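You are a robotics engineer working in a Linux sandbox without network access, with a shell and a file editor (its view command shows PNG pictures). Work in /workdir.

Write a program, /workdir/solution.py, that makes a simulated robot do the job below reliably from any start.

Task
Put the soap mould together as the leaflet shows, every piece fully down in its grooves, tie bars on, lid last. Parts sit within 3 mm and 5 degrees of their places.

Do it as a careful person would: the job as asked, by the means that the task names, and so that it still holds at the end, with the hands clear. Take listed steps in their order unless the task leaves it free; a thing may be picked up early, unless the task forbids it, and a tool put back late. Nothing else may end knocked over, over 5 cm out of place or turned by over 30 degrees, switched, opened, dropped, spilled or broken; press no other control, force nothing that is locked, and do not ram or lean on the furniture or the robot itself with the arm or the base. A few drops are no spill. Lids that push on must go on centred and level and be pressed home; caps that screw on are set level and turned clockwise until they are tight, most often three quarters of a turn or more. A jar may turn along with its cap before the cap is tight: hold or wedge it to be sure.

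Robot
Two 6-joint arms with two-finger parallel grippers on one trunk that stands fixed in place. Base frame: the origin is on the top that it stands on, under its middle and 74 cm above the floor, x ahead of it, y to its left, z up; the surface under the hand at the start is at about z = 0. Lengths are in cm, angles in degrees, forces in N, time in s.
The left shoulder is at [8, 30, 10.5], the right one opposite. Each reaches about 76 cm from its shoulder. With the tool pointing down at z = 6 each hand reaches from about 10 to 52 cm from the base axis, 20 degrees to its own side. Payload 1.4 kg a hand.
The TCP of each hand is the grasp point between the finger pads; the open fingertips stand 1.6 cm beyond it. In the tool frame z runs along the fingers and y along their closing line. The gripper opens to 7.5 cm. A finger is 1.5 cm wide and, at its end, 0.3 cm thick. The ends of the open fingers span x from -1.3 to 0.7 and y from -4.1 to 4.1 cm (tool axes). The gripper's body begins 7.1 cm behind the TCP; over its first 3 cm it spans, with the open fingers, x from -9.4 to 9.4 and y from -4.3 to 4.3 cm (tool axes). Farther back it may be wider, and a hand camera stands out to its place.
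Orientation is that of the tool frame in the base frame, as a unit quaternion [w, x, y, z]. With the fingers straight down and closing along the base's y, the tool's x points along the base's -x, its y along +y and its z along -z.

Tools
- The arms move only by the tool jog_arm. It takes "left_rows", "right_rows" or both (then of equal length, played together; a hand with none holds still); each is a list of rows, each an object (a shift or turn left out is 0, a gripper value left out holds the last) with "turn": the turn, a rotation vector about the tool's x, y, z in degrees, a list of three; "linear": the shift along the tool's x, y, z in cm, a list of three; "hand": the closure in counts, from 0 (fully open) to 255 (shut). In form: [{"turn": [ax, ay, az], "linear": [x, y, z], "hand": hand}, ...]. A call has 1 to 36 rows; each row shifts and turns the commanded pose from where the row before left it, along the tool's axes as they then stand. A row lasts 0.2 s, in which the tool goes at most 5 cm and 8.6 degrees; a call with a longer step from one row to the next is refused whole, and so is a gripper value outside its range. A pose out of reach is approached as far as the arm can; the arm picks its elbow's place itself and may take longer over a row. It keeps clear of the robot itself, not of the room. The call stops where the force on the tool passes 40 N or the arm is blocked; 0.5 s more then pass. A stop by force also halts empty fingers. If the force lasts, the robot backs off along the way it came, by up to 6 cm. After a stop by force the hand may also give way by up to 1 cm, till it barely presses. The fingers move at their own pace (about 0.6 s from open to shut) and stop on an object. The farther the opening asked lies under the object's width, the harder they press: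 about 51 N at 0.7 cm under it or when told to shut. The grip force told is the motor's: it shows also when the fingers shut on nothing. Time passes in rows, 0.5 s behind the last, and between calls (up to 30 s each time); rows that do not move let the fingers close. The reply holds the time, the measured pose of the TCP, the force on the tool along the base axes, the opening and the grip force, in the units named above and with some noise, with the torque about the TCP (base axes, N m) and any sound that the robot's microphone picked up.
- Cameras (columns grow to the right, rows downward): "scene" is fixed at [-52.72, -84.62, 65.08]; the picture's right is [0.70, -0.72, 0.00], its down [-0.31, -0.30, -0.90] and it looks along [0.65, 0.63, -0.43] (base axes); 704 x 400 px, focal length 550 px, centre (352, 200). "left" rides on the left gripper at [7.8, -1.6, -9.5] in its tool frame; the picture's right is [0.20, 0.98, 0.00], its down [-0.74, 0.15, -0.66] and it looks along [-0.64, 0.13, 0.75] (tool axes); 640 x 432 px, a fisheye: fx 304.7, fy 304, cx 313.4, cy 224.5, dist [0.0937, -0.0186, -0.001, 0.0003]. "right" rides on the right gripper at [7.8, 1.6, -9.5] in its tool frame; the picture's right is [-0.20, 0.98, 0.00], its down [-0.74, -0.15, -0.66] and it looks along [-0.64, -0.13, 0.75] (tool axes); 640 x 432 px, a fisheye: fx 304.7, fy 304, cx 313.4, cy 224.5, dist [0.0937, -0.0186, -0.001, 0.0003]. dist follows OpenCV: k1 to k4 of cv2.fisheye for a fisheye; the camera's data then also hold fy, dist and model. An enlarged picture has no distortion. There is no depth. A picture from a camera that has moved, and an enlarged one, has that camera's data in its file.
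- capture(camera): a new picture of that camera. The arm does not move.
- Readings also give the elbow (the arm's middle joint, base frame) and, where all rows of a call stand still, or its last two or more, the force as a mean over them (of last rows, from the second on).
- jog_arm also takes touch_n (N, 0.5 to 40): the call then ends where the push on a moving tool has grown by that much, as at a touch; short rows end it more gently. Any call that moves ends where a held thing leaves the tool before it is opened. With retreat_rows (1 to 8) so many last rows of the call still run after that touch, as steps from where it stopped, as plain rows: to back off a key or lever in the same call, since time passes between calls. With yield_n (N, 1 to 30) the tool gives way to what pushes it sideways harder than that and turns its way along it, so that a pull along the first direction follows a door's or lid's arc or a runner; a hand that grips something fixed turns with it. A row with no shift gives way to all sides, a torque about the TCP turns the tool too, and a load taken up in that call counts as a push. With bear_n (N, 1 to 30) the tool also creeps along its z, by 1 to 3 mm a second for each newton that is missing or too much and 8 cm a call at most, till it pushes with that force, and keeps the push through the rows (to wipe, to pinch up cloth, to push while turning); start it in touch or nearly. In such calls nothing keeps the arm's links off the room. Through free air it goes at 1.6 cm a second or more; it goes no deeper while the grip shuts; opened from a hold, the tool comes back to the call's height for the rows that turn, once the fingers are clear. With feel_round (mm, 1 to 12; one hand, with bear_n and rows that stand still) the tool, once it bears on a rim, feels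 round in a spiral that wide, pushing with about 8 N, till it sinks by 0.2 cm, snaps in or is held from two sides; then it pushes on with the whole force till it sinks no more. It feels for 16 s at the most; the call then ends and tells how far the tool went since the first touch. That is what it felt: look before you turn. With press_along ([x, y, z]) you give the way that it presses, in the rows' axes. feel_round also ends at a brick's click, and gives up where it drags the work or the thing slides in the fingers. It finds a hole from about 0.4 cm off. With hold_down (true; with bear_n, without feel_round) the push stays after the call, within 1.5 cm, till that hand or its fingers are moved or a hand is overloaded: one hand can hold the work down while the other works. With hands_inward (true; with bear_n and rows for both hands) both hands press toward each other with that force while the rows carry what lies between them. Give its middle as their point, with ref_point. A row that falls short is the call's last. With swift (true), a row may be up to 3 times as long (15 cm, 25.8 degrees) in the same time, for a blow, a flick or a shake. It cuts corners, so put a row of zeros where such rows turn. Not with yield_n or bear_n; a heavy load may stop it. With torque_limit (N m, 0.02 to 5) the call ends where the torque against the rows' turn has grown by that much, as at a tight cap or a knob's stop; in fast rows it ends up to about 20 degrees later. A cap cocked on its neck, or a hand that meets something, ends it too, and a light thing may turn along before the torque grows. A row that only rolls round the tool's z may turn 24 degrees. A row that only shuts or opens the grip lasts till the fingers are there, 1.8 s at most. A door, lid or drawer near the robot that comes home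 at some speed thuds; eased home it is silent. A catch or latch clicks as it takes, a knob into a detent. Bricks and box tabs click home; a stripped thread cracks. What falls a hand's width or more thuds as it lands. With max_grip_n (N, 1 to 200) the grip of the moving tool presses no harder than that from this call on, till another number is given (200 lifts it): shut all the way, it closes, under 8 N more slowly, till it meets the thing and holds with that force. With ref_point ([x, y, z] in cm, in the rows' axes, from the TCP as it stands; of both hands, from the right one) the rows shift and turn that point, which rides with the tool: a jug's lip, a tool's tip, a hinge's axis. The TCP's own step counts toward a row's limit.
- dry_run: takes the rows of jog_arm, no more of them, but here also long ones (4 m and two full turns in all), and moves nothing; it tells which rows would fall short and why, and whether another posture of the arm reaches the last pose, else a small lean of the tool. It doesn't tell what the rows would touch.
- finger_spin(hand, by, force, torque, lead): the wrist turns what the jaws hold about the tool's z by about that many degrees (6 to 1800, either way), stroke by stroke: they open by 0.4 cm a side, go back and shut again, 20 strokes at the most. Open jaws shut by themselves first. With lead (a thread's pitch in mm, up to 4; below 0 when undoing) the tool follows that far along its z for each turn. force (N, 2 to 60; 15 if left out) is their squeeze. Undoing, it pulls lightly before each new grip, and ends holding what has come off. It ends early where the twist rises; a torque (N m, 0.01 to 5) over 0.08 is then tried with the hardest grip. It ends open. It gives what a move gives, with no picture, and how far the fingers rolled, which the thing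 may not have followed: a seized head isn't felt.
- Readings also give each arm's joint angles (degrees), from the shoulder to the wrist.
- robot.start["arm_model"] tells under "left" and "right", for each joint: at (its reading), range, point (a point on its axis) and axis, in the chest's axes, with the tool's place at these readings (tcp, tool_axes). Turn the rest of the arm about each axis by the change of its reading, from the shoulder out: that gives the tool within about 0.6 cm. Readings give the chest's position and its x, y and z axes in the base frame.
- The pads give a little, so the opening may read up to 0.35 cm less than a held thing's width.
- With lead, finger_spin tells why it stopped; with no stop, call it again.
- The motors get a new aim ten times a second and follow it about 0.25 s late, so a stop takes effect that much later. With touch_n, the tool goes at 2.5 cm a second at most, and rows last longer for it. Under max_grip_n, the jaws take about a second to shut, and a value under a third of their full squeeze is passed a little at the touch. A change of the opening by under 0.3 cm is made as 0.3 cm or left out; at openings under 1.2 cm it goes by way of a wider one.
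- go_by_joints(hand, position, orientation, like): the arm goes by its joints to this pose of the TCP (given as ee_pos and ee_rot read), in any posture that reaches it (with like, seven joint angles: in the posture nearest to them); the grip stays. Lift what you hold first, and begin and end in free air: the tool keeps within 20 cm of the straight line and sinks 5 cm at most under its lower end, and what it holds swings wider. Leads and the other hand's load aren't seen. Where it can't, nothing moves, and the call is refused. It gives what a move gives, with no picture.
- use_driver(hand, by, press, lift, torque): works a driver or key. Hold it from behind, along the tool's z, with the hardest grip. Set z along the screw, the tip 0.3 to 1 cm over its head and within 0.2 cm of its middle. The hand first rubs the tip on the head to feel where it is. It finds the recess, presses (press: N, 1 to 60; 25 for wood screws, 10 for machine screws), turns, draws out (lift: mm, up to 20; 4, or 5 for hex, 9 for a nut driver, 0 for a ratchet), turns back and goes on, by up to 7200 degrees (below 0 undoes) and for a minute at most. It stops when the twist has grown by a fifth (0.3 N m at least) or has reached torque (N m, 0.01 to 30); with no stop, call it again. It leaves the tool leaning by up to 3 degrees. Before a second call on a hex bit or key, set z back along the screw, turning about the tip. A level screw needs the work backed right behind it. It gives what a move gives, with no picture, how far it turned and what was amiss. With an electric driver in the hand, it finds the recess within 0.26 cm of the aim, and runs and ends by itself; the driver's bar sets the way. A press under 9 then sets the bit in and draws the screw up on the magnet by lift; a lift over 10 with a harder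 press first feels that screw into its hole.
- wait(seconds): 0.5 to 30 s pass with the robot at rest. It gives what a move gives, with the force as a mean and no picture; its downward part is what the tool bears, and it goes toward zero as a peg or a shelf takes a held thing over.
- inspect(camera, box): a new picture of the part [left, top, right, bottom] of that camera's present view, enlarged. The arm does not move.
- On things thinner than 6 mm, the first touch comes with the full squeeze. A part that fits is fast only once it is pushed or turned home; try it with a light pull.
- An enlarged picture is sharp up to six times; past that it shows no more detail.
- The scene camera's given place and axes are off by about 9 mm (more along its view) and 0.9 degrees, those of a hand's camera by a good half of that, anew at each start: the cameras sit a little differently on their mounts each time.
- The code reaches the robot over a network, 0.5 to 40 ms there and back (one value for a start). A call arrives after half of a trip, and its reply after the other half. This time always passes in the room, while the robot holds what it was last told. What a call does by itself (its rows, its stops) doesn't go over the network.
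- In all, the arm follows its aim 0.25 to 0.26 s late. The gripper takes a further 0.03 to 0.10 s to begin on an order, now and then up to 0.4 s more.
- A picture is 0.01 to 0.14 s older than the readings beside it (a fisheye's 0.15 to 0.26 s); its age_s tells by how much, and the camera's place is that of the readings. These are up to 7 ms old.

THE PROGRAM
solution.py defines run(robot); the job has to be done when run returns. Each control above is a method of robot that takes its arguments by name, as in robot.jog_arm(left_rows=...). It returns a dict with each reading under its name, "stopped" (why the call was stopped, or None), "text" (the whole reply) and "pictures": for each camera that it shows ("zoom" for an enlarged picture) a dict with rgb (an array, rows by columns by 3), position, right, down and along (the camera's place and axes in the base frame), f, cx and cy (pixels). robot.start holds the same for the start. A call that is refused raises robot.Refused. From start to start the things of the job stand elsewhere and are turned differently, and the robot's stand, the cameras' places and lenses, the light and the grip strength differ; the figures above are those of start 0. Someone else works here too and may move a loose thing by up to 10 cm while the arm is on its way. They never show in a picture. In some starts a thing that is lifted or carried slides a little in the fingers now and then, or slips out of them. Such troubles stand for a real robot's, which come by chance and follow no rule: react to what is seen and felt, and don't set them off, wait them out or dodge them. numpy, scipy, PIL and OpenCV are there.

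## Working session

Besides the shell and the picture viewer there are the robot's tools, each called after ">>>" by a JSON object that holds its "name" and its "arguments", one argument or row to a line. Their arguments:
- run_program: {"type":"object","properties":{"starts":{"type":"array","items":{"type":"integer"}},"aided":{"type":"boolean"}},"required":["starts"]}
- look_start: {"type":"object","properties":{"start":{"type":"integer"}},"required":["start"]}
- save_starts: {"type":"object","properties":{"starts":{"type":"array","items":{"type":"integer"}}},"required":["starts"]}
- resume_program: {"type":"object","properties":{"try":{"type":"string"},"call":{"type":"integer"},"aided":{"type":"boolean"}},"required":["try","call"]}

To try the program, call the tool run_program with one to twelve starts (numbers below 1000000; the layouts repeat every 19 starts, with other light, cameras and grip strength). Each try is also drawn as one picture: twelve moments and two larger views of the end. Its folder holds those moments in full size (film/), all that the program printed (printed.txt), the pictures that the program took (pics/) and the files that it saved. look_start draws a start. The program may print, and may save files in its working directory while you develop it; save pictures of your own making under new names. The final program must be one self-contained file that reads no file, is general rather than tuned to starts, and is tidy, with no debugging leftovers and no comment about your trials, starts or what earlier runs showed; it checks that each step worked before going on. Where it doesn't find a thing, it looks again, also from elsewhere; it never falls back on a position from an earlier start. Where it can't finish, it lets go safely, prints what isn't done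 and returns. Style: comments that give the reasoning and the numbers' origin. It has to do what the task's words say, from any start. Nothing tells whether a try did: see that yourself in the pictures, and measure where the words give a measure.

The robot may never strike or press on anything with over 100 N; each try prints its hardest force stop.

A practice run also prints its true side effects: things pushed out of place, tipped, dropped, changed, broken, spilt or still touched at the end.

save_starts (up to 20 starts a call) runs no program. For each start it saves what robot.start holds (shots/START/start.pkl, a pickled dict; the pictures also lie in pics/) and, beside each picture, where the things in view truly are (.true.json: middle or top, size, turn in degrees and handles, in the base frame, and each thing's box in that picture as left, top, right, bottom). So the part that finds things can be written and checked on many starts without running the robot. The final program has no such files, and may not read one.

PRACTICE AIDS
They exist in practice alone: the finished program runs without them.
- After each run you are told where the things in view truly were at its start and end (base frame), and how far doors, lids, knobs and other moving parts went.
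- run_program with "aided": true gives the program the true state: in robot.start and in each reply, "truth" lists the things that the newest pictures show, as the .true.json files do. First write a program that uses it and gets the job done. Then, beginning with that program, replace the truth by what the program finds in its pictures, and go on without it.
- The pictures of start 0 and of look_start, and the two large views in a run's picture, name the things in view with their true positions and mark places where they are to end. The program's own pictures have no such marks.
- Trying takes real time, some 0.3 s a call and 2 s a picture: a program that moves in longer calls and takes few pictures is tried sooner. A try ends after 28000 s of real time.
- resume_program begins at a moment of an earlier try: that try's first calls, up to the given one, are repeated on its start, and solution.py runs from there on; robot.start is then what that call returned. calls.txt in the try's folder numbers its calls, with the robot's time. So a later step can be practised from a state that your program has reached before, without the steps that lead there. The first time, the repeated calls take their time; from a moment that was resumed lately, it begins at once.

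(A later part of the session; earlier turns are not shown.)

```bash
cd /workdir; cat src/e_hand.py
```

```text
# ---------------------------------------------------------------- the arms

JOINTS = [0, 1, 3, 4, 5, 6]  # of the seven readings the third never moves
BACKLASH = np.array([0.11, 0.035, 0.01, 0.01, 0.04, 0.035]) * DEG  # how far a moving link trails its reading
DEAD_BAND = 0.2 * DEG  # how far the first joint's link trails its command, at least
FIRST_JOINT, LAST_JOINT = np.eye(6)[[0, 5]]
# The first joint follows small steps; the others stick and then jump by half a degree. So a
# correction uses the first of these sets of joints that will do.
JOINT_SETS = np.array([[1, 0, 0, 0, 0, 0], [1, 0, 0, 0, 0, 1], [1, 1, 1, 1, 0, 0], [1, 1, 1, 1, 0, 1], [1, 1, 1, 1, 1, 1]])
FULL_OPENING = 7.5
FRICTION = 9.0  # N; in free air the force reads up to 7
OUT_OF_REACH = 'out of reach'  # the reply's words for a call that ended at a joint's limit
# Sizes of the arm's errors: the joints' zeros, their sag for each N m, the seat of the whole arm,
# and a slack of the tool that changes from move to move.
SLACK = spread(0.07, 0.07, 0.07, 0.17, 0.17, 0.17)
ARM_DOUBT = np.r_[np.full(6, 1.8 * DEG), np.array([0.1, 0.15, 0.15, 0.7, 0.7, 0.5]) * DEG,
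                  spread(0.7, 0.4, 0.4, 0.5, 0.9, 0.5), SLACK]
FINGERS, PALM = (finger_shape(-1), finger_shape(1)), palm_shape()
BODY = np.array([(x, y, -7.1) for x in np.linspace(-9.4, 9.4, 11) for y in np.linspace(-4.3, 4.3, 5)])


class Trouble(Exception):
    """A step did not come out as it should."""


class Jam(Trouble):
    """The hand or its load has met something that is in the way."""


class Slip(Trouble):
    """The held part has left the fingers."""

    def __init__(self, part):
        super().__init__(f'the {part.name} slipped out')
        self.part = part


def aimed(lean):
    """A tool that points down and leans ahead along x, with its camera behind it."""
    return turn(y=180 - lean)


def read_pose(position, quaternion):
    w, vector = quaternion[0], np.array(quaternion[1:], float)
    return pose(rot(2 * np.arctan2(np.linalg.norm(vector), w) * unit(vector)), position)


def row(start, end):
    step = to_twist(inv(start) @ end)
    return {'linear': step[:3].tolist(), 'turn': (step[3:] / DEG).tolist()}


def camera_pose(data):
    return pose(nearest_rotation(np.array([data['right'], data['down'], data['along']]).T), data['position'])


class Hand:
    """One arm. Its poses are true ones: the readings with the learned errors added."""

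    def __init__(self, world, robot, side):
        self.world, self.robot, self.side = world, robot, side
        model, chest = robot.start['arm_model'][side], np.array(robot.start['chest position'])
        self.home, self.points = np.array(model['at'])[JOINTS] * DEG, np.array(model['point'])[JOINTS] + chest
        self.axes, self.limits = unit(np.array(model['axis'])[JOINTS]), np.array(model['range'])[JOINTS].T * DEG
        self.home_tool = pose(nearest_rotation(np.array(model['tool_axes']).T), model['tcp'] + chest)
        self.foot = shift(*self.points[0])
        self.at = world.reserve(ARM_DOUBT)
        self.slack = slice(self.at.stop - 6, self.at.stop)

        self.reading = read_pose(robot.start[side + '_ee_pos'], robot.start[side + '_ee_rot'])
        self.command, self.joints = self.reading, self.home
        self.lead, self.trail = 0.0, np.eye(4)  # what the command has beyond the tool: in the first joint, and else
        self.held, self.width, self.gripped = None, 0.0, None  # a part, and its width and pose when it was taken
        self.camera = Thing(world, side + ' camera')
        self.camera.put(self, inv(self.reading) @ camera_pose(robot.start['pictures'][side]),
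                        spread(0.35, 0.35, 0.8, 0.5, 0.5, 0.5))
        self.fingers = [Thing(world, side + ' finger', shape, 'grip') for shape in FINGERS]
        self.palm = Thing(world, side + ' palm', PALM, 'grip')
        self.palm.put(self, np.eye(4), np.zeros(6))
        self.read(robot.start)

    # ---- geometry

    def chain(self, joints):
        """The tool's pose at these joint angles, and the joints' axes and points."""
        R, p, axes, points = np.eye(3), np.zeros(3), [], []
        for axis, point, angle in zip(self.axes, self.points, joints - self.home):
            axes.append(R @ axis)
            points.append(R @ point + p)
            R = R @ rot(axis * angle)
            p = points[-1] - R @ point
        return pose(R, p) @ self.home_tool, np.array(axes), np.array(points)

    def ranges(self, margin):
        return self.limits + np.array([[margin], [-margin]]) * DEG

    def loads(self, joints):
        """The torques of the arm's weight (N m), from rough masses of its links."""
        tool, axes, points = self.chain(joints)
        middles = np.array([points[0], points[1:3].mean(0), points[2:4].mean(0), points[3], points[4],
                            apply(tool, (-3.5, 0, -9))])
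        weights = np.array([0, 13, 10, 4.5, 4, 7])[:, None] * -UP / 100
        return np.array([np.cross(middles[j:] - points[j], weights[j:]).sum(0) @ axes[j] for j in range(6)])

    def inverse(self, goal, joints, limits):
        """Joint angles for a pose of the bare model, and by how much they miss it (cm; 3 degrees count as one)."""
        scale = np.array([1, 1, 1, 20, 20, 20])
        for _ in range(40):
            tool, axes, points = self.chain(joints)
            miss = scale * np.r_[goal[:3, 3] - tool[:3, 3], rotvec(goal[:3, :3] @ tool[:3, :3].T)]
            slope = scale[:, None] * np.c_[np.cross(axes, tool[:3, 3] - points), axes].T
            pinned = np.where(joints <= limits[0], miss @ slope < 0, (joints >= limits[1]) & (miss @ slope > 0))
            slope[:, pinned] = 0
            step = np.linalg.solve(slope.T @ slope + 0.1 * np.eye(6), miss @ slope)
            joints = np.clip(joints + step / max(1, np.abs(step).max() / 0.4), *limits)
            if np.abs(step).max() < 1e-4:
                break
        return joints, np.linalg.norm(miss)

    def errors(self):
        zeros, sag, seat, slack = self.world.state[self.at].reshape(4, 6)
        return zeros, sag, self.foot @ from_twist(seat) @ inv(self.foot), from_twist(slack)

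    def true_pose(self, joints):
        zeros, sag, seat, slack = self.errors()
        return seat @ self.chain(joints + zeros + sag * self.load)[0] @ slack

    @property
    def pose(self):
        return self.true_pose(self.joints)

    def slope(self):
        zeros, sag = self.errors()[:2]
        tool, axes, points = self.chain(self.joints + zeros + sag * self.load)
        by_joint = np.c_[np.cross(axes, tool[:3, 3] - points) @ tool[:3, :3], axes @ tool[:3, :3]].T
        slope = np.zeros((6, len(self.world.state)))
        slope[:, self.at] = np.c_[by_joint, by_joint * self.load, carry(inv(tool) @ self.foot), np.eye(6)]
        return slope

    def solve(self, goal, near=None, margin=0.7):
        """The joint readings that bring the tool to a true pose, and by how much they miss it."""
        zeros, sag, seat, slack = self.errors()
        if near is None:
            out = goal[:3, 3] - self.points[0]
            bearing = np.arctan2(out[1], out[0])
            near = np.r_[bearing, self.home[1:5], np.clip(wrap(bearing / DEG - heading(goal) + 180), -110, 110) * DEG]
        for _ in range(2):
            error = zeros + sag * self.loads(near)
            joints, miss = self.inverse(inv(seat) @ goal @ inv(slack), near + error, self.ranges(margin) + error)
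            near = joints - error
        return near, miss

    def reaches(self, *poses, margin=3.0):
        return all(self.solve(goal, margin=margin)[1] < 0.05 for goal in poses)

    def strain(self, goal):
        """How near the joints' limits a pose takes the arm: 0 in the middle of their ranges, over 1 at a limit."""
        joints, miss = self.solve(goal)
        return 100 * miss + np.power(2 * (joints - self.limits.mean(0)) / np.ptp(self.limits, axis=0), 4).sum()

    def clear(self, tool):
        """Whether the arm can come down into this pose without meeting itself. That is in question
        only near its own foot, and there the robot's dry run tells, for a pose 5 mm nearer still."""
        out = (tool[:3, 3] - self.points[0]) * (1, 1, 0)
        if np.linalg.norm(out) > 26:
            return True
        above, down = (self.solve(pose(p=z * UP - 0.5 * unit(out)) @ tool)[0] for z in (10, 0))
        path = [*np.linspace(self.joints, above, 5)[1:], down]
        poses = [self.command, *[self.chain(joints)[0] for joints in path]]
        text = self.robot.dry_run(**{self.side + '_rows': list(map(row, poses, poses[1:]))})['text']
        return not re.search(rf'fall short: row [\d, ]*{len(path)} ', text)

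    def room(self, tool, opening, apart=()):
        """The least distance of the hand in this pose from the table and from things."""
        fingers = [shape.points[::6] + (0, sign * opening / 2, 0) for sign, shape in zip((-1, 1), FINGERS)]
        points = apply(tool, np.vstack([BODY, *fingers]))
        return min(points[:, 2].min(), self.world.room(points, apart))

    # ---- readings

    def place(self, reading):
        """Takes in a new reading of the tool. The farther it has moved, the less of its slack is known."""
        distance, angle = gap(self.reading, reading)
        keep = np.exp(-0.005 - distance / 20 - angle / 40)
        self.world.loosen(self.slack, SLACK * np.sqrt(1 - keep ** 2), keep)
        self.reading, self.motors = reading, self.inverse(reading, self.motors, self.ranges(-60))[0]
        self.joints = np.clip(self.joints, self.motors - BACKLASH, self.motors + BACKLASH)
        self.load = self.loads(self.joints)

    def read(self, reply):
        self.motors = np.array(reply[self.side + '_joint angles'])[JOINTS] * DEG
        self.place(read_pose(reply[self.side + '_ee_pos'], reply[self.side + '_ee_rot']))
        self.opening, self.squeeze = reply[self.side + '_width'], reply[self.side + '_finger_force']
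        self.force = np.array(reply[self.side + '_wrist_force'])
        for sign, finger in zip((-1, 1), self.fingers):
            finger.put(self, shift(y=sign * self.opening / 2), spread(0.02, 0.02, 0.02, 0, 0, 0))

    def capture(self):
        data = self.robot.capture(camera=self.side)['pictures'][self.side]
        self.place(camera_pose(data) @ inv(self.camera.rest))
        return Picture(data)

    def enlarge(self, picture, spot, size):
        """An enlarged picture of size cm round a point, or None if the camera doesn't show that."""
        seen = apply(inv(self.camera.pose), spot)
        pixel = picture.project(seen)
        if seen[2] < 1 or not picture.shows(pixel, 15):
            return None
        half = np.clip(picture.f[0] * size / 2 / np.linalg.norm(seen), 50, 110)
        middle = np.clip(pixel, half, picture.size - half)
        box = [int(v) for v in np.r_[middle - half, middle + half]]
        return Picture(self.robot.inspect(camera=self.side, box=box)['pictures']['zoom'])

    def look(self, *spots, size=8.0, picture=None, least=0):
        """Improves the world from a new picture, and from enlarged ones round spots (thing, point).
        Returns the fit; things that are not where they were thought to be have no say in it.
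        With fewer edge points than least, nothing is changed."""
        pictures = [picture or self.capture()]
        traced = [thing for thing in self.world.known() if thing.paint != 'grip']
        fit = self.agree(pictures, traced)
        closer = [p for p in (self.enlarge(pictures[0], apply(spot[0].pose, spot[1]), size) for spot in spots) if p]
        if closer and fit.traced:
            fit.pictures = pictures + closer
            fit.refine((3.0, 1.8))
        if fit.support()[1] < least:
            fit.undo()
        else:
            fit.accept()
        return fit

    def agree(self, pictures, traced):
        """The fit of as many of these things as agree with the pictures."""
        while True:
            fit = Fit(self.world, self.camera, pictures, traced).explore()
            wrong = [thing for thing in traced if fit.belief(thing) < 0.3]
            if not wrong:
                return fit
            fit.undo()
            traced = [thing for thing in traced if thing not in wrong]

    # ---- motion

    def trim(self):
        """Learns what friction and sag now keep the tool from its command. This is for free air only."""
        here = self.chain(self.joints + self.lead * FIRST_JOINT)[0]
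        if gap(here, self.command)[0] > 2.5:  # too much for friction: the count of the rows has drifted
            self.command = here
        self.trail = inv(here) @ self.command

    def command_for(self, joints):
        return self.chain(joints + self.lead * FIRST_JOINT)[0] @ self.trail

    def play(self, path, opening=None, **options):
        """Moves through joint readings, a row each. Where the robot finds one out of reach, the
        rest of the way keeps some degrees farther from the joints' limits."""
        for margin in (2, 4, 6):
            commands = []
            for last, joints in zip([self.joints, *path], path):
                self.lead = np.clip(self.lead + 10 * (joints[0] - last[0]), -DEAD_BAND, DEAD_BAND)
                commands.append(self.command_for(joints))
            stopped = self.send(commands, opening, **options)
            if stopped != OUT_OF_REACH:
                return stopped
            done = np.linalg.norm(path - self.joints, axis=1).argmin() + 1
            path = np.clip(path[min(done, len(path) - 1):], *self.ranges(margin))

    def send(self, commands, opening=None, rest=1, **options):
        """Sends commanded poses as rows. Returns why the arm stopped early, or None."""
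        rows = []
        for command in commands:
            distance, angle = gap(self.command, command)
            count = int(max(distance / 4.8, angle / 8.3)) + 1  # a row's limits are 5 cm and 8.6 degrees
            for between in [blend(self.command, command, (k + 1) / count) for k in range(count)]:
                rows.append(row(self.command, between))
                self.command = between
        rows += [{} for _ in range(rest)]
        if opening is not None:
            rows[0]['hand'] = int(round(255 * (1 - opening / FULL_OPENING)))
        for first in range(0, len(rows), 36):
            reply = self.robot.jog_arm(**{self.side + '_rows': rows[first:first + 36]}, **options)
            self.read(reply)
            if reply['stopped']:
                self.command = self.reading
                return reply['stopped']
            if OUT_OF_REACH in reply['text']:
                self.command = self.command_for(self.joints)
                return OUT_OF_REACH

    def course(self, poses, pace, start=None):
        """Joint readings along straight lines through true poses, at pace cm a row."""
        path, last = [self.joints], self.pose if start is None else start
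        for goal in poses:
            distance, angle = gap(last, goal)
            count = int(max(distance / pace, angle / (2 * pace))) + 1
            for k in range(count):
                path.append(self.solve(blend(last, goal, (k + 1) / count), path[-1])[0])
            last = goal
        return path[1:]

    def line(self, *poses, pace=2.0, **options):
        return self.play(self.course(poses, pace), **options)

    def swing(self, goal, pace=3.0, **options):
        """Goes a long way: evenly in the joints, which keeps within their ranges, and between
        poses that point down with an even change of height and lean."""
        start, end = self.pose, self.solve(goal)[0]
        distance, angle = gap(start, goal)
        count = int(max(distance / pace, angle / (2 * pace), np.abs(end - self.joints).max() / DEG / 8)) + 1
        path = []
        for share in np.arange(1, count + 1) / count:
            joints = self.joints + share * (end - self.joints)
            if max(start[2, 2], goal[2, 2]) < -0.6:
                over = blend(inv(upright(start)) @ start, inv(upright(goal)) @ goal, share)
                joints = self.solve(upright(self.true_pose(joints)) @ over, joints)[0]
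            path.append(joints)
        return self.play(path, **options)

    def hop(self, joints, moved=JOINT_SETS[-1]):
        """Goes to these readings from 1 cm above, and with the last joint from one side. Friction
        then holds the joints back alike each time, and as it will when the tool is lowered."""
        above = self.solve(shift(z=1) @ self.true_pose(joints), joints)[0]
        detour = moved * ((above - joints) * [0, 1, 1, 1, 0, 0] - 1.2 * DEG * LAST_JOINT)
        return self.play([joints + share * detour for share in (1, 1, 0.5, 0)] if detour.any() else [joints])

    def steer(self, errors, tries=5):
        """Corrects the pose in free air till all of errors(pose of the tool) are under 1. If it meets
        something on the way down, it takes back what it had put down to friction, and says False."""
        trail = self.trail
        for _ in range(tries):
            now = errors(self.pose)
            if np.abs(now).max() < 1:
                break
            slope = np.array([errors(self.true_pose(self.joints + 1e-3 * e)) - now for e in np.eye(6)]).T / 1e-3
            for moved in JOINT_SETS:
                step = np.linalg.solve((slope * moved).T @ (slope * moved) + 100 * np.eye(6), -now @ slope * moved)
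                if np.abs(now + slope @ step).max() < 0.95:
                    break
            self.trim()
            self.hop(np.clip(self.joints + step, *self.limits), moved)
            if self.force[2] > FRICTION:
                self.trail = trail
                self.relax()
                return False
        self.trim()
        return True

    def relax(self):
        """Stops pushing against whatever the hand has met."""
        self.play([self.joints])

    def grip(self, opening, **options):
        self.send([], opening, rest=6, **options)
```

```bash
cd /workdir; cat src/g_seat.py src/h_scene.py
```

```text
# ---------------------------------------------------------------- putting a held part into its place
# The arm is too soft to slide a part that it presses on, and a blocked part must not be forced.
# So a part is lined up by eye just above its place and lowered lightly. If it doesn't sink, it
# is lifted and tried again a little aside. A slant lets one corner go in before the other.


def standoff(part, where):
    """The height of the highest corner of a part's underside."""
    return apply(where, part.shape.corners * (1, 1, 0))[:, 2].max()


class Seating:
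    """Poses are the held part's in the frame of its seat, both turned so that x points away from
    the camera: the part has a far end at +x and a near end at -x."""

    def __init__(self, job, hand, seat, half, attempt):
        self.job, self.hand, self.part, self.seat, self.attempt = job, hand, hand.held, seat, attempt
        self.flip = turn(z=180 * (self.part.local[0, 0] > 0))
        self.far, self.middle, self.near = np.outer([half, 0, -half], [1, 0, 0])
        self.in_view = True  # whether the pictures show enough of the part to tell a slip
        self.seen = None  # the command at the last look
        self.higher = 0.3 * min(attempt, 2)  # a new attempt allows for a part that hangs lower than it looks

    def now(self, tool=None):
        return inv(self.seat()) @ (self.hand.pose if tool is None else tool) @ self.part.local @ self.flip

    def at(self, end):
        return apply(self.now(), end)

    def tool(self, target):
        return self.seat() @ target @ self.flip @ inv(self.part.local)

    def slanted(self, end, x, z, slant, far_y=0.0, near_y=0.0):
        """The pose with this end moved by x and z, the far end sloping down, and the ends moved aside."""
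        aside = shift(y=(far_y + near_y) / 2) @ turn(z=(far_y - near_y) / (2 * self.far[0]) / DEG)
        return aside @ shift(end[0] + x, 0, z) @ turn(y=slant) @ shift(-end[0])

    def move(self, *targets, pace):
        self.job.go(self.hand, *map(self.tool, targets), pace=pace)

    def look(self, *ends):
        if self.seen is not self.hand.command:
            self.seen = self.hand.command
            self.job.look_at_mould(self.hand, *[(self.part, apply(self.flip, end)) for end in ends], slips=self.in_view)

    def arrive(self, height):
        """Brings the part high over its place, and makes sure that the mould is still there."""
        job, hand = self.job, self.hand
        for sought in (False, True, True):
            job.fly(hand, self.tool(height))
            if self.part is job.lid:
                job.watch(job.other(hand))
            if job.base in job.look_at_mould(hand, slips=True).traced or sought and job.base in hand.look().traced:
                return
            job.find_again(hand, job.base)
        raise Trouble('the mould does not stay in its place')

    def align(self, target, far_limits, near_limits, ends=()):
        """Corrects till a picture shows both ends within their limits of the target, or for a while."""
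        def errors(tool):
            now = self.now(tool)
            off = apply(now, [self.far, self.near]) - apply(target, [self.far, self.near])
            return np.r_[(off / [far_limits, near_limits]).ravel(), now[2, 1] / (1.3 * DEG)]
        free = self.hand.steer(lambda tool: errors(tool) / 1.5, 3)
        for _ in range(4 * free):
            self.look(*ends)
            done = np.abs(errors(self.hand.pose)).max() < 1
            free = self.hand.steer(errors)
            if done or not free:
                break
        if not free:
            raise Jam(f'the {self.part.name} met something before it was lined up')

    def hover(self, target):
        self.job.check(self.hand, self.hand.hop(self.hand.solve(self.tool(target), self.hand.joints)[0]))

    def sinks(self, end, rim, *steps, depth=0.5):
        """Lowers the part from where it is, and tells whether this end got so deep under the rim.
        Friction alone may hold it back by 7 mm, so an end that has begun to go in is led farther."""
        targets = [step @ self.now() for step in steps]
        for path in (targets, [shift(z=-0.5) @ targets[-1]]):
            self.move(*path, pace=0.4)
            if self.at(end)[2] < rim - 0.2:
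                self.look()  # the readings don't show it if the part has turned in the fingers
            if not rim - depth < self.at(end)[2] < rim - 0.2:
                break
        return self.at(end)[2] < rim - depth

    def down(self):
        """Lowers a part that has entered, in steps. It is led 3 mm too far, which the soft arm turns into a few newtons."""
        for wiggle in (0.0, 1.5, -1.5):
            height = self.now()[2, 3]
            for z in np.linspace(height, -0.3, int(max(height, 0) / 1.8) + 2)[1:]:
                self.move(shift(z=z) @ turn(y=wiggle), pace=0.5)
                if self.now()[2, 3] > z + 0.8:
                    break
            else:
                return
            self.move(shift(z=0.5) @ self.now(), pace=0.3)


def seat_side(seating):
    """The far corner goes into the groove short of its end. Sliding it up to that end brings the
    near corner over the groove, and the walls guide the lower edge as it comes level."""
    s, rim = seating, BASE_SIZE[2] - GROOVE_FLOOR
    s.arrive(s.slanted(s.far, -0.8, rim + 4, 4))
    for y in (0, 0.06, -0.06, 0, 0.12, -0.12, 0.18, -0.18):  # steps under the 1 mm of play
        above = s.slanted(s.far, -0.8, rim + 0.7 + s.higher, 4, y, y)
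        s.hover(above)
        s.align(above, (0.4, 0.035, 0.3), (0.4, 0.15, 0.6))
        if s.sinks(s.far, rim, shift(z=-rim - 0.5 - s.higher)):
            break
    else:
        return False
    for push in (0.3, 0.6, 0.9):
        s.move(s.slanted(s.far, push, 0.2, 4), s.slanted(s.far, push, 0.1, 1), s.slanted(s.far, 0.1, -0.2, 0), pace=0.3)
        s.look()
        if s.at(s.near)[2] < rim - 0.5:
            return True
        s.move(s.slanted(s.far, 0.0, 0.0, 4), pace=0.4)
    return False


def seat_plate(seating):
    """The far corner goes into its slot first. The loose far side then leans away by up to 5 mm,
    which leaves the near corner a wide way in, 3 mm short of its slot's bottom."""
    s, rim = seating, GROOVE_FLOOR + SIDE_SIZE[2] - BASE_SIZE[2]
    s.arrive(shift(z=rim + 3))
    # A corner that was too far back may have sunk beside the side, so a new attempt begins farther ahead.
    for x, y in ((0, 0), (0, 0.07), (-0.25, -0.07), (-0.25, 0.03), (-0.1, 0.14), (-0.1, -0.14), (-0.45, 0)):
        above = s.slanted(s.far, x - 0.2 + 0.2 * (s.attempt % 2), rim + 0.5 + s.higher, 10, y, y)
        s.hover(above)
        s.align(above, (0.13, 0.04, 0.25), (0.3, 0.1, 0.5), [s.far])
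        if s.sinks(s.far, rim, shift(z=-1.1 - s.higher), shift(0.3 - x, 0, -1.65 - s.higher), depth=0.7):
            break
    else:
        return False
    s.in_view, far_y = False, y
    for k, (x, y) in enumerate(((0, 0), (0, 0.07), (0.25, -0.07), (0.4, 0.02), (0.25, 0.14), (0.25, -0.14))):
        above = s.slanted(s.near, x + 0.25, rim + 0.5, 10, far_y, y)
        if k:
            s.hover(above)
        s.align(above, (1.0, 0.1, 0.7), (1.0, 0.04, 0.4))
        if s.at(s.far)[2] > rim - 0.3:
            break
        if s.sinks(s.near, rim, shift(z=-1.5)):
            s.move(s.slanted(s.near, 0.1, rim - 2.2, 0), pace=0.4)
            return True
    return False


def seat_tie(seating):
    """The pins' chamfers catch a hole from 2 mm off, so the bar goes onto both at once."""
    s, rim = seating, GROOVE_FLOOR + PIN_TOP - MOULD_TOP
    s.arrive(shift(z=rim + 3))
    for x, y in ((0, 0), (-0.2, 0), (0.2, 0), (0, 0.15), (0, -0.15), (-0.4, 0), (0.4, 0)):
        above = shift(x, y, rim + 0.5 + s.higher)
        s.hover(above)
        s.align(above, (0.1, 0.07, 0.3), (0.1, 0.07, 0.3))
        if s.sinks(s.middle, rim, shift(z=-1.6 - s.higher)):
            return True
    return False


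def seat_lid(seating):
    """The tie bars leave the lid 3 mm at each end, and the mould leaves its plug 2 mm all round. So it
    is lined up over the bars, and once more between them. It may tip on its knob: every corner has to sink."""
    s, limits = seating, (0.1, 0.07, 0.25)
    s.arrive(shift(z=TIE_SIZE[2] + 3))
    for x, y in ((0, 0), (0, 0), (0.12, 0), (-0.12, 0), (0, 0.12), (0, -0.12)):
        s.hover(shift(x, y, TIE_SIZE[2] + 0.6))
        for rim, over, under in ((TIE_SIZE[2], 0.6, 0.7), (PLUG_SIZE[2], 0.4, 0.7)):
            s.align(shift(x, y, rim + over), limits, limits)
            s.move(shift(z=rim - under - s.now()[2, 3]) @ s.now(), pace=0.3)
            s.look()
            if standoff(s.part, s.now()) > rim - 0.2:
                break
        else:
            return True
    return False


# ---------------------------------------------------------------- the table and what is on it

SKY = 11.6  # the highest things, the pins, reach up to 10.6
LEAFLET_X = 49.0  # where the leaflet may begin
WALL_Y = 23.0  # the least distance from the stand's middle to the wall on its left
STILL, HALF_TURN, ON_EDGE = np.eye(4), turn(z=180), turn(x=90)
# How a held part may move, in its own axes: it sinks and tips between the pads, and seldom does more.
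SLIDING, IN_HAND = spread(0.07, 0, 0.35, 0, 4, 0), spread(0.5, 0.05, 0.35, 0.4, 4, 0.4)
ON_KNOB = spread(0.4, 0.4, 0.35, 4, 4, 5)  # a round knob squares nothing up


def by_edges(part):
    """Whether a held part has its top and bottom between the pads."""
    return abs(part.local[1, 2]) > 0.7


class Scene:
    """The things, and how the hands move over them and look at them."""

    def __init__(self, robot):
        self.world = world = World()
        self.left, self.right = Hand(world, robot, 'left'), Hand(world, robot, 'right')
        for hand in (self.left, self.right):  # the fingers in view tell how the camera sits
            Fit(world, hand.camera, [Picture(robot.start['pictures'][hand.side])], hand.fingers).search().refine().accept()

        def parts(count, name, shape, paint):
            return [Thing(world, name, shape, paint) for _ in range(count)]
        self.base = Thing(world, 'base', base_shape(), 'beech')
        self.stand, self.rack = Thing(world, 'stand', stand_shape(), 'blue'), Thing(world, 'rack', rack_shape(), 'blue')
        self.lid = Thing(world, 'lid', lid_shape(), 'pine')
        self.sides = parts(2, 'side', side_shape(), 'pine')
        self.ends = parts(2, 'end board', plain(END_SIZE, 'beech', glare=0.7), 'beech')
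        self.dividers = parts(5, 'divider', plain(DIVIDER_SIZE, 'white', bevel=0.06), 'white')
        self.ties = parts(2, 'tie bar', plain(TIE_SIZE, 'red', bevel=0.08), 'red')
        # The holders' slots, measured like the parts; the pictures have to confirm what stands in them.
        for side, y, facing in zip(self.sides, STAND_Y, (HALF_TURN, STILL)):
            side.put(self.stand, shift(0, y, BOARD_TOP) @ facing, spread(0.3, 0.1, 0.02, 0.3, 0.1, 0.3))
        for plate, x in zip(self.dividers + self.ends, RACK_X):
            plate.put(self.rack, shift(x, RACK_Y, BOARD_TOP) @ turn(z=90), spread(0.1, 0.1, 0.02, 0.5, 0.1, 0.5))
        self.thin = self.sides + self.dividers + self.ends
        # Where each part can be put down. The rack's block is empty by the time that a tie bar is taken.
        self.homes = {part: (part.parent, part.rest) for part in self.thin}
        self.homes.update({tie: (self.rack, shift(0, RACK_Y, HOLDER_TOP)) for tie in self.ties})
        self.homes[self.lid] = self.stand, shift(0, -5.8, BOARD_TOP)
        self.handled, self.done, self.watcher, self.wall = set(), set(), None, None

    # ---- moving

    def other(self, hand):
        return self.right if hand is self.left else self.left

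    def go(self, hand, *poses, **options):
        self.check(hand, hand.line(*poses, **options))

    def check(self, hand, stopped):
        if hand.held and hand.opening < hand.width / 2:
            part, hand.held = hand.held, None
            part.put(None, upright(part.pose), np.zeros(6))
            raise Slip(part)
        if stopped:
            raise Jam(f'the {hand.side} arm was stopped ({stopped})')

    def off_wall(self, hand, tool):
        """Whether the fingers, the camera and the wrist, each about 5 cm round, keep 3 cm from the wall."""
        wrist = hand.chain(hand.solve(tool)[0])[2][4]
        return max(wrist[1], tool[1, 3], (tool @ hand.camera.local)[1, 3]) + 8 < self.wall

    def raised(self, hand, tool):
        """This pose, lifted till the hand and its load pass over everything."""
        lowest = min(tool[2, 3] - 1.8, apply(tool, BODY)[:, 2].min())
        if hand.held:
            corners = apply(tool @ hand.held.local, hand.held.shape.corners)
            lowest = min(lowest, corners[:, 2].min() - 1.0)  # it may sink in the grip
        return shift(z=max(SKY + 2 * (self.lid.parent is self.base) - lowest, 0)) @ tool

    def rise(self, hand, inward=0):
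        """Beyond 39 cm from the arm's foot the wrist can't keep its lean while rising, unless it also comes inward."""
        out = (hand.pose[:3, 3] - hand.points[0]) * (1, 1, 0)
        goal = pose(p=-np.clip(np.linalg.norm(out) - 39, 0, inward) * unit(out)) @ self.raised(hand, hand.pose)
        if goal[2, 3] > hand.pose[2, 3] + 0.5:
            self.go(hand, goal)

    def fly(self, hand, goal, opening=None):
        self.rise(hand)
        self.check(hand, hand.swing(self.raised(hand, goal), opening=opening))
        if hand.pose[2, 3] > goal[2, 3] + 1:
            self.go(hand, goal)
        hand.trim()

    def outlook(self, hand, bearing):
        """From here the camera sees the table from about 12 to 50 cm out."""
        return shift(*hand.points[0, :2]) @ turn(z=bearing) @ shift(17, 0, 20) @ aimed(15)

    def park(self, hand):
        self.watcher = None if hand is self.watcher else self.watcher
        self.fly(hand, self.outlook(hand, 20 if hand is self.left else -20), FULL_OPENING)

    def vantages(self, hand, spot, count):
        """So many poses within reach that show a spot well, from directions far apart. The picture
        is free of the fingers from 11 to 41 degrees over its middle."""
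        out = np.asarray(spot)[:2] - hand.points[0, :2]
        poses = [shift(*hand.points[0, :2]) @ turn(z=np.arctan2(out[1], out[0]) / DEG + aside) @ shift(reach, 0, z)
                 @ aimed(lean) @ turn(z=roll) for aside in range(-30, 31, 15) for reach in range(14, 47, 4)
                 for z, lean in ((16, 7), (18, 20)) for roll in (0, 45, -45, 90, -90)]
        cameras = np.array(poses) @ hand.camera.local
        sights = spot - cameras[:, :3, 3]
        right, down, ahead = np.einsum('ni,nij->jn', sights, cameras[:, :3, :3])
        costs = (np.square(np.arctan2(right, ahead) / (20 * DEG)) + np.square((np.arctan2(down, ahead) / DEG + 18) / 8)
                 + np.linalg.norm(sights, axis=1) / 8)
        chosen, apart = [], np.full(len(poses), 35.0)
        while len(chosen) < count and costs.min() < 7:
            k = np.argmin(np.where(costs < 7, costs - apart / 8, np.inf))
            costs[k] = np.inf
            if poses[k][0, 3] < LEAFLET_X and hand.reaches(poses[k]) and self.off_wall(hand, poses[k]):
                chosen.append(poses[k])
                apart = np.minimum(apart, np.linalg.norm(unit(sights) - unit(sights[k]), axis=1) / DEG)
        return chosen

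    def watch(self, hand):
        """Posts a free hand beside the mould, where its camera sees all that the held lid hides from the other one."""
        if self.watcher is None:
            self.fly(hand, self.base.pose @ shift(0, -19, 25) @ turn(z=90) @ aimed(42), 0)
            self.watcher = hand

    # ---- looking

    def seek(self, hand, things, rounds, last=None):
        """Looks from one round of poses after the other, till the pictures of a round show all the things."""
        for views in filter(None, rounds):
            pictures, marks = [], []
            for view in views:
                self.fly(hand, self.raised(hand, view), None if hand.held else FULL_OPENING)
                pictures += hand.look(least=150).pictures  # a corner of a thing is easily taken for another
                marks.append(hand.camera.mark())
            for picture, mark in zip(pictures, marks):
                picture.offset = inv(hand.camera.pose) @ mark.pose
            if all(thing.known or discover(hand, pictures, thing, *self.ways_to_lie(thing), self.falls(thing, last))
                   for thing in things):
                return True
        return False

    def ways_to_lie(self, thing):
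        if thing in (self.base, self.stand, self.rack):
            return [STILL] if thing is self.base else [STILL, HALF_TURN], [(0, 0.02)]
        rests = [(0, 0.1), (BOARD_TOP, 0.1), (BOARD_TOP / 2, 0.8)] + [(HOLDER_TOP, 0.4)] * (thing in self.handled)
        if thing in self.sides:  # its outline doesn't tell which way it faces; only its falls do
            return [], []
        return [STILL] if thing is self.lid else [STILL, ON_EDGE], rests

    def falls(self, thing, last):
        """The poses that a thing may have come to from its last one. A thin part may stand in its slot
        or on it, be caught in it by a corner or by an edge, or have fallen over."""
        if last is None or thing not in self.thin:
            return [] if last is None else [last]
        board, home = self.homes[thing]
        depth = HOLDER_TOP - BOARD_TOP
        tilt = depth / thing.shape.size[0] / DEG
        ways_in = [STILL, shift(z=depth), *[way for sign in (-1, 1) for way in (
            shift(z=depth / 2) @ turn(y=sign * tilt), shift(z=depth - 0.6) @ turn(x=sign * 18),
            shift(z=depth - 0.4) @ turn(x=sign * 36))]]
        return [last, *[board.pose @ home @ way for way in ways_in], *toppled(thing, upright(last))]

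    def survey(self):
        left, right = self.left, self.right
        for hand, things, bearings in ((left, [self.base], (-50, -70, -30)),
                                       (left, [self.stand, self.lid], (20, 0, 35, -20)),
                                       (right, [self.base], (55,)), (right, [self.rack], (0, 15, -15))):
            if not self.seek(hand, things, [[self.outlook(hand, bearing)] for bearing in bearings]):
                raise Trouble('not found: ' + ', '.join(thing.name for thing in things if not thing.known))
        self.wall = self.stand.pose[1, 3] + WALL_Y

    def find_again(self, hand, thing):
        """Seeks a thing from three sides of its last place, and then over all of the table that the hand overlooks."""
        if self.watcher:
            self.park(self.watcher)
        sign = 1 if hand is self.left else -1
        spots = [(x, sign * y, 0) for x, y in ((35, 40), (18, 37), (50, 36), (35, 52), (32, 15), (32, -5), (15, 12))]
        before, last = (thing.parent, thing.rest), None
        if thing.known:
            last = thing.pose
            spots.insert(0, apply(last, thing.shape.middle))
        for other in self.thin:  # what fell may have tipped its neighbours in their slots
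            if thing in self.thin and other.parent in (self.stand, self.rack):
                other.loosen(spread(0.03, 0.05, 0, 3, 0, 0.3))
        thing.forget()
        if not self.seek(hand, [thing], (self.vantages(hand, spot, 3) for spot in spots), last):
            thing.put(*before, np.zeros(6))  # good enough for letting go
            raise Trouble(f'the {thing.name} was not found')
        if thing in self.thin:
            board, home = self.homes[thing]
            off = inv(board.pose @ home) @ thing.pose
            if np.abs(off[1:3, 3]).max() < 0.4 and gap(STILL, off)[1] < 10:  # it is in its slot
                thing.put(board, inv(board.pose) @ thing.pose, spread(0.05, 0.05, 0.02, 0.5, 0.1, 0.3))

    def reconsider(self, hand, picture, part, guesses, doubt, pivot=(0, 0, 0), enough=0.85):
        """Where a picture doesn't show enough of a part's edges, moves it to the best of some guesses, if
        that fits clearly better. It is fitted by itself, as the many edges behind it would drown that."""
        world, rest, local, cover = self.world, part.rest, part.local, self.world.cover

        def attempt(guess):
            part.rest, world.cover = guess @ inv(local) @ rest, cover.copy()
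            part.loosen(doubt, pivot)
            return Fit(world, hand.camera, [picture], [part]).search(tries=600).refine()

        def merit(fit):
            share, count = fit.support()
            fit.undo()
            return count * (share - 0.5)
        fit = Fit(world, hand.camera, [picture], [part]).refine((3.0, 1.8))
        share, count = fit.support()
        least = merit(fit) + 0.1 * count + 5
        if share > enough:
            return
        merits = [merit(attempt(guess)) for guess in guesses]
        if max(merits) > least:
            attempt(guesses[np.argmax(merits)]).accept()
        else:
            part.rest, world.cover = rest, cover

    def look_in_hand(self, hand, eye, picture):
        """Finds a held part anew if it has moved; the eye is the hand that took the picture. Seen nearly edge
        on, 1 mm across the pads looks like 6 mm along them, so a plain slide is tried before anything else."""
        part = hand.held
        slides = np.array([pose(p=-drop * hand.pose[2, :3] * (1, 0, 1)) @ turn(y=tilt)
                           for drop in (0.2, 0.8, 1.4) for tilt in (0, -7, 7, -14, 14)])
        if part is not self.lid:
            self.reconsider(eye, picture, part, slides @ part.local, self.play_in_hand(part, SLIDING), inv(part.local)[:3, 3])
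        self.reconsider(eye, picture, part, slides @ hand.gripped, self.play_in_hand(part),
                        enough=0.85 if part is self.lid else 0.6)

    def play_in_hand(self, part, play=IN_HAND):
        return ON_KNOB if part is self.lid else play[[0, 2, 1, 3, 5, 4]] if by_edges(part) else play

    def look_at_mould(self, hand, *spots, slips=False):
        """Everything that the held part touches gives way a little, so each look starts with new doubt."""
        self.base.loosen(spread(0.05, 0.05, 0, 0, 0, 0.15))
        for side in self.sides:
            if side.parent is self.base:
                side.loosen(spread(0.03, 0.02, 0, 1, 0, 0.05))
        if self.watcher:
            self.lid.loosen(ON_KNOB / 4)
            spots = [(self.lid, (x, 0, LID_SIZE[2])) for x in around(0, LID_SIZE[0])]
        eye = self.watcher or hand
        picture = eye.capture()
        if slips:
            self.look_in_hand(hand, eye, picture)
        fit = eye.look(*spots, size=5, picture=picture)
        if self.watcher:
            hand.look()
        return fit
```

```bash
cd /workdir; cat src/i_take.py
```

```text
# ---------------------------------------------------------------- taking and letting go

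MEETING = np.array([33.0, 0.0, 25.0])  # 40 cm from both arms' feet, and half a gripper's width over the pins
TIP = 1.6  # from the tool's centre to the fingers' ends
SIDE_GRASP = shift(z=5.8) @ aimed(18)


def plate_grasp(plate):
    """Leaning well, so that the camera sees both lower corners and the wrist reaches over the mould."""
    return shift(z=plate.shape.size[2] - 1.6) @ aimed(33)


def over(thing, grasp, opening, height):
    """The tool's pose so high over a grasp. Open fingers come down along the faces that they are to pinch."""
    across = thing.pose[:3, np.abs(grasp[:3, 1]).argmax()] * (opening > 0)
    return pose(p=height * unit(UP - across[2] * across)) @ thing.pose @ grasp


def top_face(part):
    """The middle of the face of a lying part that is uppermost, in the part's axes."""
    lie = max((turn(x=angle) for angle in (0, 90, 180, 270)), key=lambda lie: (part.pose @ lie)[2, 2])
    return shift(*part.shape.middle) @ lie @ shift(z=np.abs(lie[:3, 2]) @ part.shape.size / 2)


def lean_of(part):
    """How far a thin part has fallen over: 0 when it stands, 90 degrees either way when it lies."""
    return np.arcsin(np.clip(part.pose[2, 1], -1, 1)) / DEG


class Handling(Scene):
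    """Gets parts into the fingers, however they lie. A grasp is the tool's pose in a part's axes."""

    def approach(self, hand, thing, grasp, opening, boards=()):
        """Brings the open fingers round a thing in stages. False if it is no longer where it was. As its
        long edges hardly show a move along them, that one of the boards which holds it has to agree too."""
        def errors(height, tool):
            return to_twist(inv(over(thing, grasp, opening, height)) @ tool) / spread(0.35, 0.15, 0.3, 1.2, 1.5, 1.2)
        self.fly(hand, self.raised(hand, over(thing, grasp, opening, 8)), opening)
        for height, pace in ((8, 2), (3.8, 2), (0, 1)):
            goal = over(thing, grasp, opening, height)
            self.go(hand, goal, pace=pace)
            if hand.pose[2, 3] > goal[2, 3] + 2 or hand.force[2] > FRICTION:  # far out, friction explains 1.5 cm
                return False
            hand.trim()
            if thing.parent is None:
                thing.loosen(spread(0.15, 0.15, 0.03, 0.3, 0.3, 0.7))
            fit = hand.look()
            if thing not in fit.traced or height and not fit.confirms(thing):
                return False
            if height == 8 and thing.parent in boards and thing.parent not in fit.traced:
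                return False
            # The fingers have to be in line before they pass the thing's top.
            if height < 8 and not hand.steer(lambda tool: errors(height, tool) / (2 if height else 1), 3):
                return False
        return hand.pose[2, 3] < goal[2, 3] + 1

    def width(self, part, grasp):
        return KNOB_WIDTH if part is self.lid else part.shape.size[np.abs(grasp[:3, 1]).argmax()]

    def close(self, hand, width, force=200):
        """Shuts the fingers, and tells whether they hold something this wide; the pads give by 1 mm."""
        hand.grip(0, max_grip_n=force)
        return abs(hand.opening - width + 0.1) < min(0.3, width / 2)

    def withdraw(self, hand, spare, away=6 * UP):
        """Opens the fingers by so much, and draws them away."""
        hand.held = None
        hand.relax()
        hand.grip(min(hand.opening + spare, FULL_OPENING))
        self.go(hand, pose(p=away) @ hand.pose)

    def pinch(self, hand, part, grasp, spare, boards):
        """Tries to close the fingers on a part. By its edges, their ends go down on what it lies on."""
        width, edges = self.width(part, grasp), part in self.thin and abs(grasp[2, 1]) > 0.7
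        way = [grasp] if edges else []
        if width + 0.5 > FULL_OPENING:
            # They span a side with 2 mm to spare: one draws up to its edge, and the other swings down about that one.
            rolled = grasp @ shift(0, width / 2, TIP) @ turn(x=13) @ shift(0, -width / 2, -TIP)
            grasp, way = rolled @ shift(y=0.8), [rolled @ shift(y=-0.8), grasp @ shift(y=-1.1)]
        if not self.approach(hand, part, grasp, min(width + spare, FULL_OPENING), boards):
            return False
        if way:
            self.go(hand, *[part.pose @ tool for tool in way], shift(z=-0.9) @ part.pose @ way[-1], pace=0.3)
        return self.close(hand, width, 15 if edges and part in self.dividers else 200)  # a divider is not to buckle

    def hold(self, hand, part):
        """Takes note that the fingers have a part. The pads square it up; along them it stays where it was."""
        local = inv(hand.pose) @ part.pose
        if part is not self.lid:
            across = max([*local[:3, :3].T, *-local[:3, :3].T], key=lambda axis: axis[1])
            local = pose(rot(np.cross(across, (0, 1, 0)))) @ local
        local[1, 3] -= apply(local, part.shape.middle)[1]
        if part in self.dividers + self.ends and local[2, 2] > 0:  # a plate has no top or bottom
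            local = local @ shift(z=part.shape.size[2]) @ turn(x=180)
        sure = part.parent in (self.stand, self.rack, self.base) or part in self.ties
        part.put(hand, local, np.zeros(6))
        part.loosen(spread(0.15, 0.08, 0.15, 0.7, 1.0, 0.7) if sure else self.play_in_hand(part) / 2)
        hand.held, hand.width, hand.gripped = part, hand.opening, local
        self.handled.add(part)

    def take(self, hand, parts, choose, spare):
        """Lifts one of some alike parts, with the grasp that choose(part) finds. One that has fallen waits
        for those that stand, as that makes room round it. If none can be gripped, a loose one is moved."""
        for attempt in range(10):
            parts = sorted(parts, key=lambda part: part.parent is None)
            part = next((part for part in parts if part.known and choose(part) is not None), parts[-1])
            if not part.known or part.parent is None and not attempt:
                self.find_again(hand, part)
            grasp = choose(part)
            if grasp is not None:
                if self.pinch(hand, part, grasp, spare, () if attempt else (self.stand, self.rack)):
                    break
            elif part.parent is None:
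                if part not in self.thin or not 12 < abs(lean_of(part)) < 58:
                    self.nudge(hand, part)
                elif self.hook(hand, part):
                    break
            if hand.squeeze > 5:
                self.withdraw(hand, 1.5)
            self.find_again(hand, part if attempt or part.parent in (None, self.base) else part.parent)
        else:
            raise Trouble(f'the {part.name} could not be gripped')
        # What stands in a slot is drawn straight out of it.
        stood, holder = part.pose, part.parent
        self.hold(hand, part)
        below = stood @ inv(part.local) if holder else hand.pose
        self.go(hand, shift(z=6.5 if holder is self.base else 2.5) @ below, pace=0.8)
        self.rise(hand, inward=3 * (holder is self.rack))
        self.inspect(hand)

    def inspect(self, hand):
        picture = hand.capture()
        self.look_in_hand(hand, hand, picture)
        hand.look(picture=picture)

    def release(self, hand, spare, away=6 * UP):
        """Lets go of the held part where it is."""
        hand.held.put(None, hand.held.pose, spread(0.3, 0.3, 0.3, 2, 2, 2))
        self.withdraw(hand, spare, away)

    def put_back(self, hand, roll):
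        """Sets the held part down at its home the way up that it is, but rolled by so much to either side."""
        part = hand.held
        board, home = self.homes[part]
        way_up = pose(nearest_rotation(np.rint(inv(upright(part.pose)) @ part.pose)[:3, :3]))
        lies = [flip @ turn(x=sign * roll) @ way_up for sign in (-1, 1) for flip in (STILL, HALF_TURN)]
        places = [board.pose @ home @ shift(*-apply(lie, part.shape.middle)[:2])
                  @ shift(z=-apply(lie, part.shape.corners)[:, 2].min()) @ lie for lie in lies]
        place = min(places, key=lambda place: hand.solve(place @ inv(part.local), margin=5)[1])
        self.fly(hand, shift(z=3) @ place @ inv(part.local))
        self.inspect(hand)
        self.go(hand, *[shift(z=z) @ place @ inv(part.local) for z in (2.5, -0.3)], pace=0.5)
        self.release(hand, 1.2, -6 * hand.pose[:3, 2])

    def delivers(self, hand, grasp, places, margin=2.0):
        """Whether the hand can lower a part that it holds so into one of these places."""
        return any(hand.reaches(place @ grasp, shift(z=4) @ place @ grasp, margin=margin) for place in places)

    def best_grasp(self, hand, part, grasps, spare, places=(), pinches=True):
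        """The first of these grasps with room for the hand to come down and to shut, that reaches the part
        and one of its places, or None."""
        def fits(grasp, room):
            width = pinches * self.width(part, grasp)
            opening = min(width + spare, FULL_OPENING)
            heights = 0, 2, 8, SKY + 2 - (part.pose @ grasp)[2, 3]
            tools = [over(part, grasp, opening, height) for height in heights]
            stages = [(tool, opening) for tool in tools[:3]] + [(tools[0], width), (tools[0], (width + opening) / 2)]
            # Over the rack's far end the wrist is at its limit: it leans by a degree more for each cm of height.
            slacks = 0.05 + np.add(heights, 2) / 3 * (part in self.thin)
            return (all(hand.room(*stage, [part]) > room for stage in stages)
                    and all(hand.solve(tool, margin=3)[1] < slack for tool, slack in zip(tools, slacks))
                    and (not places or self.delivers(hand, grasp, places, 5.0))
                    and (part.parent is not None or self.off_wall(hand, tools[0]))
                    and hand.clear(tools[0]))
        return next((grasp for room in (0.25, 0.05) for grasp in grasps if fits(grasp, room)), None)

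    # ---- parts that lie where the fingers have no room

    def touch(self, hand, part, touches, opening):
        """Comes to the first of these poses on a part that has room, and returns it; None if the part has moved."""
        touch = self.best_grasp(hand, part, touches, opening, pinches=False)
        if touch is None:
            raise Trouble(f'the {part.name} lies where the hand cannot take it')
        return touch if self.approach(hand, part, touch, opening) else None

    def nudge(self, hand, part):
        """Draws a lying part 3 cm with the lowest corner of the shut fingers: away from what is
        in the way, and to easier reach."""
        top = part.pose @ top_face(part)
        outline = apply(part.pose, part.shape.points[::10]) + 0.3 * UP
        ways = np.array([turn(z=heading(top) + angle)[:3, 0] for angle in range(0, 360, 30)])
        runs = np.cumprod([[self.world.room(outline + length * way, [part]) > -0.2 for length in np.arange(0.5, 5.1, 0.5)]
                           for way in ways], axis=1).sum(1) / 2
        out = (top[:3, 3] - hand.points[0]) * (1, 1, 0)
        wish = runs @ ways / len(ways) + (32 * unit(out) - out) / 15
        runs[top[1, 3] + 4.5 * ways[:, 1] > self.wall - 10] = 0
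        way = ways[np.argmax(ways @ wish + runs)]
        # The fingers come down behind the middle, so that it doesn't tip, or ahead of the lid's knob.
        start = inv(part.pose) @ pose(p=top[:3, 3] + (4.2 if part is self.lid else -0.4) * way + 0.6 * UP)
        bearing = np.arctan2(out[1], out[0]) / DEG
        touch = self.touch(hand, part, [start @ turn(z=bearing + aside) @ aimed(lean) @ shift(-0.7, 0, -TIP)
                                        for lean in (20, 5, 35) for aside in (0, 45, -45, 90, -90)], 0)
        if touch is not None:
            # They are led 9 mm under its top, which the soft arm turns into about 3 N. It lags by a third of the way.
            self.go(hand, *[pose(p=length * way - 1.5 * UP) @ part.pose @ touch for length in (0, 4.5)], pace=0.3)
            self.withdraw(hand, 0)
            part.put(None, pose(p=2.5 * way) @ part.pose, np.zeros(6))

    def hook(self, hand, part):
        """Tries to grip a leaning part that leaves no room for a finger under it. One pad presses on
        its top, led 2 cm too far, and draws it up till that finger drops behind it."""
        lean, (_, thick, height) = lean_of(part), part.shape.size
        # The hand is rolled the other way by half of the lean, so that the pad faces the top.
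        start = shift(z=height + 0.6) @ turn(x=-1.5 * lean) @ shift(y=np.sign(lean) * (thick / 2 + 1))
        touch = self.touch(hand, part, [start @ shift(z=z) @ pose(grasp[:3, :3]) @ shift(-0.7, 0, -TIP)
                                        for z in (0, 0.3) for grasp in self.usual_grasps(hand, part)], thick + 2)
        if touch is None:
            return False
        for share in np.linspace(0, 0.9, 7):
            top = apply(turn(x=-share * lean), (height - 2) * UP)
            goal = part.pose @ pose(p=top - (height + 0.6) * UP) @ touch
            self.go(hand, goal, pace=0.3)
            if share > 0.5 and gap(hand.pose, goal)[0] < 1:  # nothing holds the finger back any more
                break
        part.put(None, part.pose @ turn(x=-0.8 * lean), np.zeros(6))
        return self.close(hand, thick)

    # ---- sides and plates

    def usual_grasps(self, hand, part):
        """A plate is taken from whichever end is easier. A side has to keep the way that it faced in the stand."""
        if part in self.sides:
            board, home = self.homes[part]
            return [turn(z=180 * ((board.pose @ home)[0, 0] < 0)) @ SIDE_GRASP]
        return sorted((flip @ plate_grasp(part) for flip in (STILL, HALF_TURN)),
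                      key=lambda grasp: hand.strain(upright(part.pose) @ grasp))

    def take_thin(self, hand, parts, spare):
        """Gets a side or a plate into its usual grasp; a shallower one has to do where something is in the
        way. A part that lies is taken by its long edges first."""
        def choose(part):
            grasps = [shift(z=z) @ grasp for z in (0, 0.7, 1.4, 2) for grasp in self.usual_grasps(hand, part)]
            if abs(lean_of(part)) > 58:
                grasps = [top_face(part) @ flip @ shift(along, 0, 0.4 - part.shape.size[1]) @ aimed(lean) @ shift(z=-TIP)
                          for lean in (0, 10, -10, 20, -20, 35, -35) for along in (-2.5, -3.9, 0, 2.5, 3.9)
                          for flip in (STILL, HALF_TURN)]
            return self.best_grasp(hand, part, grasps, spare)
        self.take(hand, parts, choose, spare)
        if by_edges(hand.held):
            self.turn_in_hand(hand, hand.held)

    def turn_in_hand(self, hand, part):
        """The other hand holds a part by one end, while this one changes from its edges to its faces."""
        helper = self.other(hand)
        # A plate is so short that it has to be the end away from this hand's camera.
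        ends = sorted((STILL, HALF_TURN), key=lambda end: (inv(part.local @ end) @ shift(z=-9))[0, 3])
        ends = ends if part in self.sides else ends[:1]
        borrowed = [end @ shift(*part.shape.middle) @ shift(0.417 * part.shape.size[0]) @ HALF_TURN @ aimed(90) @ flip
                    for end in ends for flip in (STILL, HALF_TURN)]
        # A plate may be taken either way up; the fingers keep 15 mm from the helper's.
        plates = [way @ flip @ shift(-0.7) @ plate_grasp(part) for flip in (STILL, HALF_TURN)
                  for way in (STILL, shift(z=part.shape.size[2]) @ turn(x=180))]
        self.pass_over(hand, helper, borrowed)
        self.pass_over(helper, hand, self.usual_grasps(hand, part) if part in self.sides else
                       [grasp for grasp in plates if grasp[0, 3] * inv(part.local)[0, 3] < 0])

    def pass_over(self, giver, taker, grasps):
        """Passes the held part to the other hand, in the turn and with the grasp that strain both arms least."""
        part, given = giver.held, inv(giver.held.local)
        options = []
        for grasp, yaw, roll, pitch in product(grasps, range(0, 360, 15), range(0, 360, 30), (-25, 0, 25)):
            turned = turn(z=yaw) @ turn(y=pitch) @ turn(x=roll)
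            place = pose(p=MEETING - apply(turned, (given + grasp)[:3, 3] / 2)) @ turned
            corners, tools = apply(place, part.shape.corners), [(giver, place @ given), (taker, place @ grasp)]
            if (corners[:, 0].max() < LEAFLET_X and corners[:, 2].min() > SKY + 2
                    and all(tool[:3, 2] @ unit(MEETING - hand.points[0] - 30 * UP) > 0.3 for hand, tool in tools)):
                tools.append((taker, place @ grasp @ shift(z=-9)))
                options.append((sum(hand.strain(tool) for hand, tool in tools), place, grasp))
        for strain, place, grasp in sorted(options, key=lambda option: option[0]):
            swing = np.linspace(taker.joints, taker.solve(place @ grasp @ shift(z=-9))[0], 15)
            swept = np.vstack([apply(inv(place) @ taker.chain(joints)[0], [*BODY, TIP * UP]) for joints in swing])
            if strain < 50 and part.shape.distance(swept).min() > 3:
                break
        else:
            raise Trouble(f'the hands cannot meet at the {part.name}')
        self.fly(giver, place @ given)
        self.inspect(giver)
        self.fly(taker, part.pose @ grasp @ shift(z=-9), 4.5)
        for back in (4, 0):
            taker.trim()
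            taker.look()
            self.go(taker, part.pose @ grasp @ shift(z=-back), pace=1)
        if not self.close(taker, part.shape.size[1]):
            self.withdraw(taker, 3, -9 * taker.pose[:3, 2])
            raise Trouble(f'the {part.name} could not be passed from hand to hand')
        self.hold(taker, part)
        self.withdraw(giver, 3, -8 * giver.pose[:3, 2])
        self.park(giver)
        self.inspect(taker)
```

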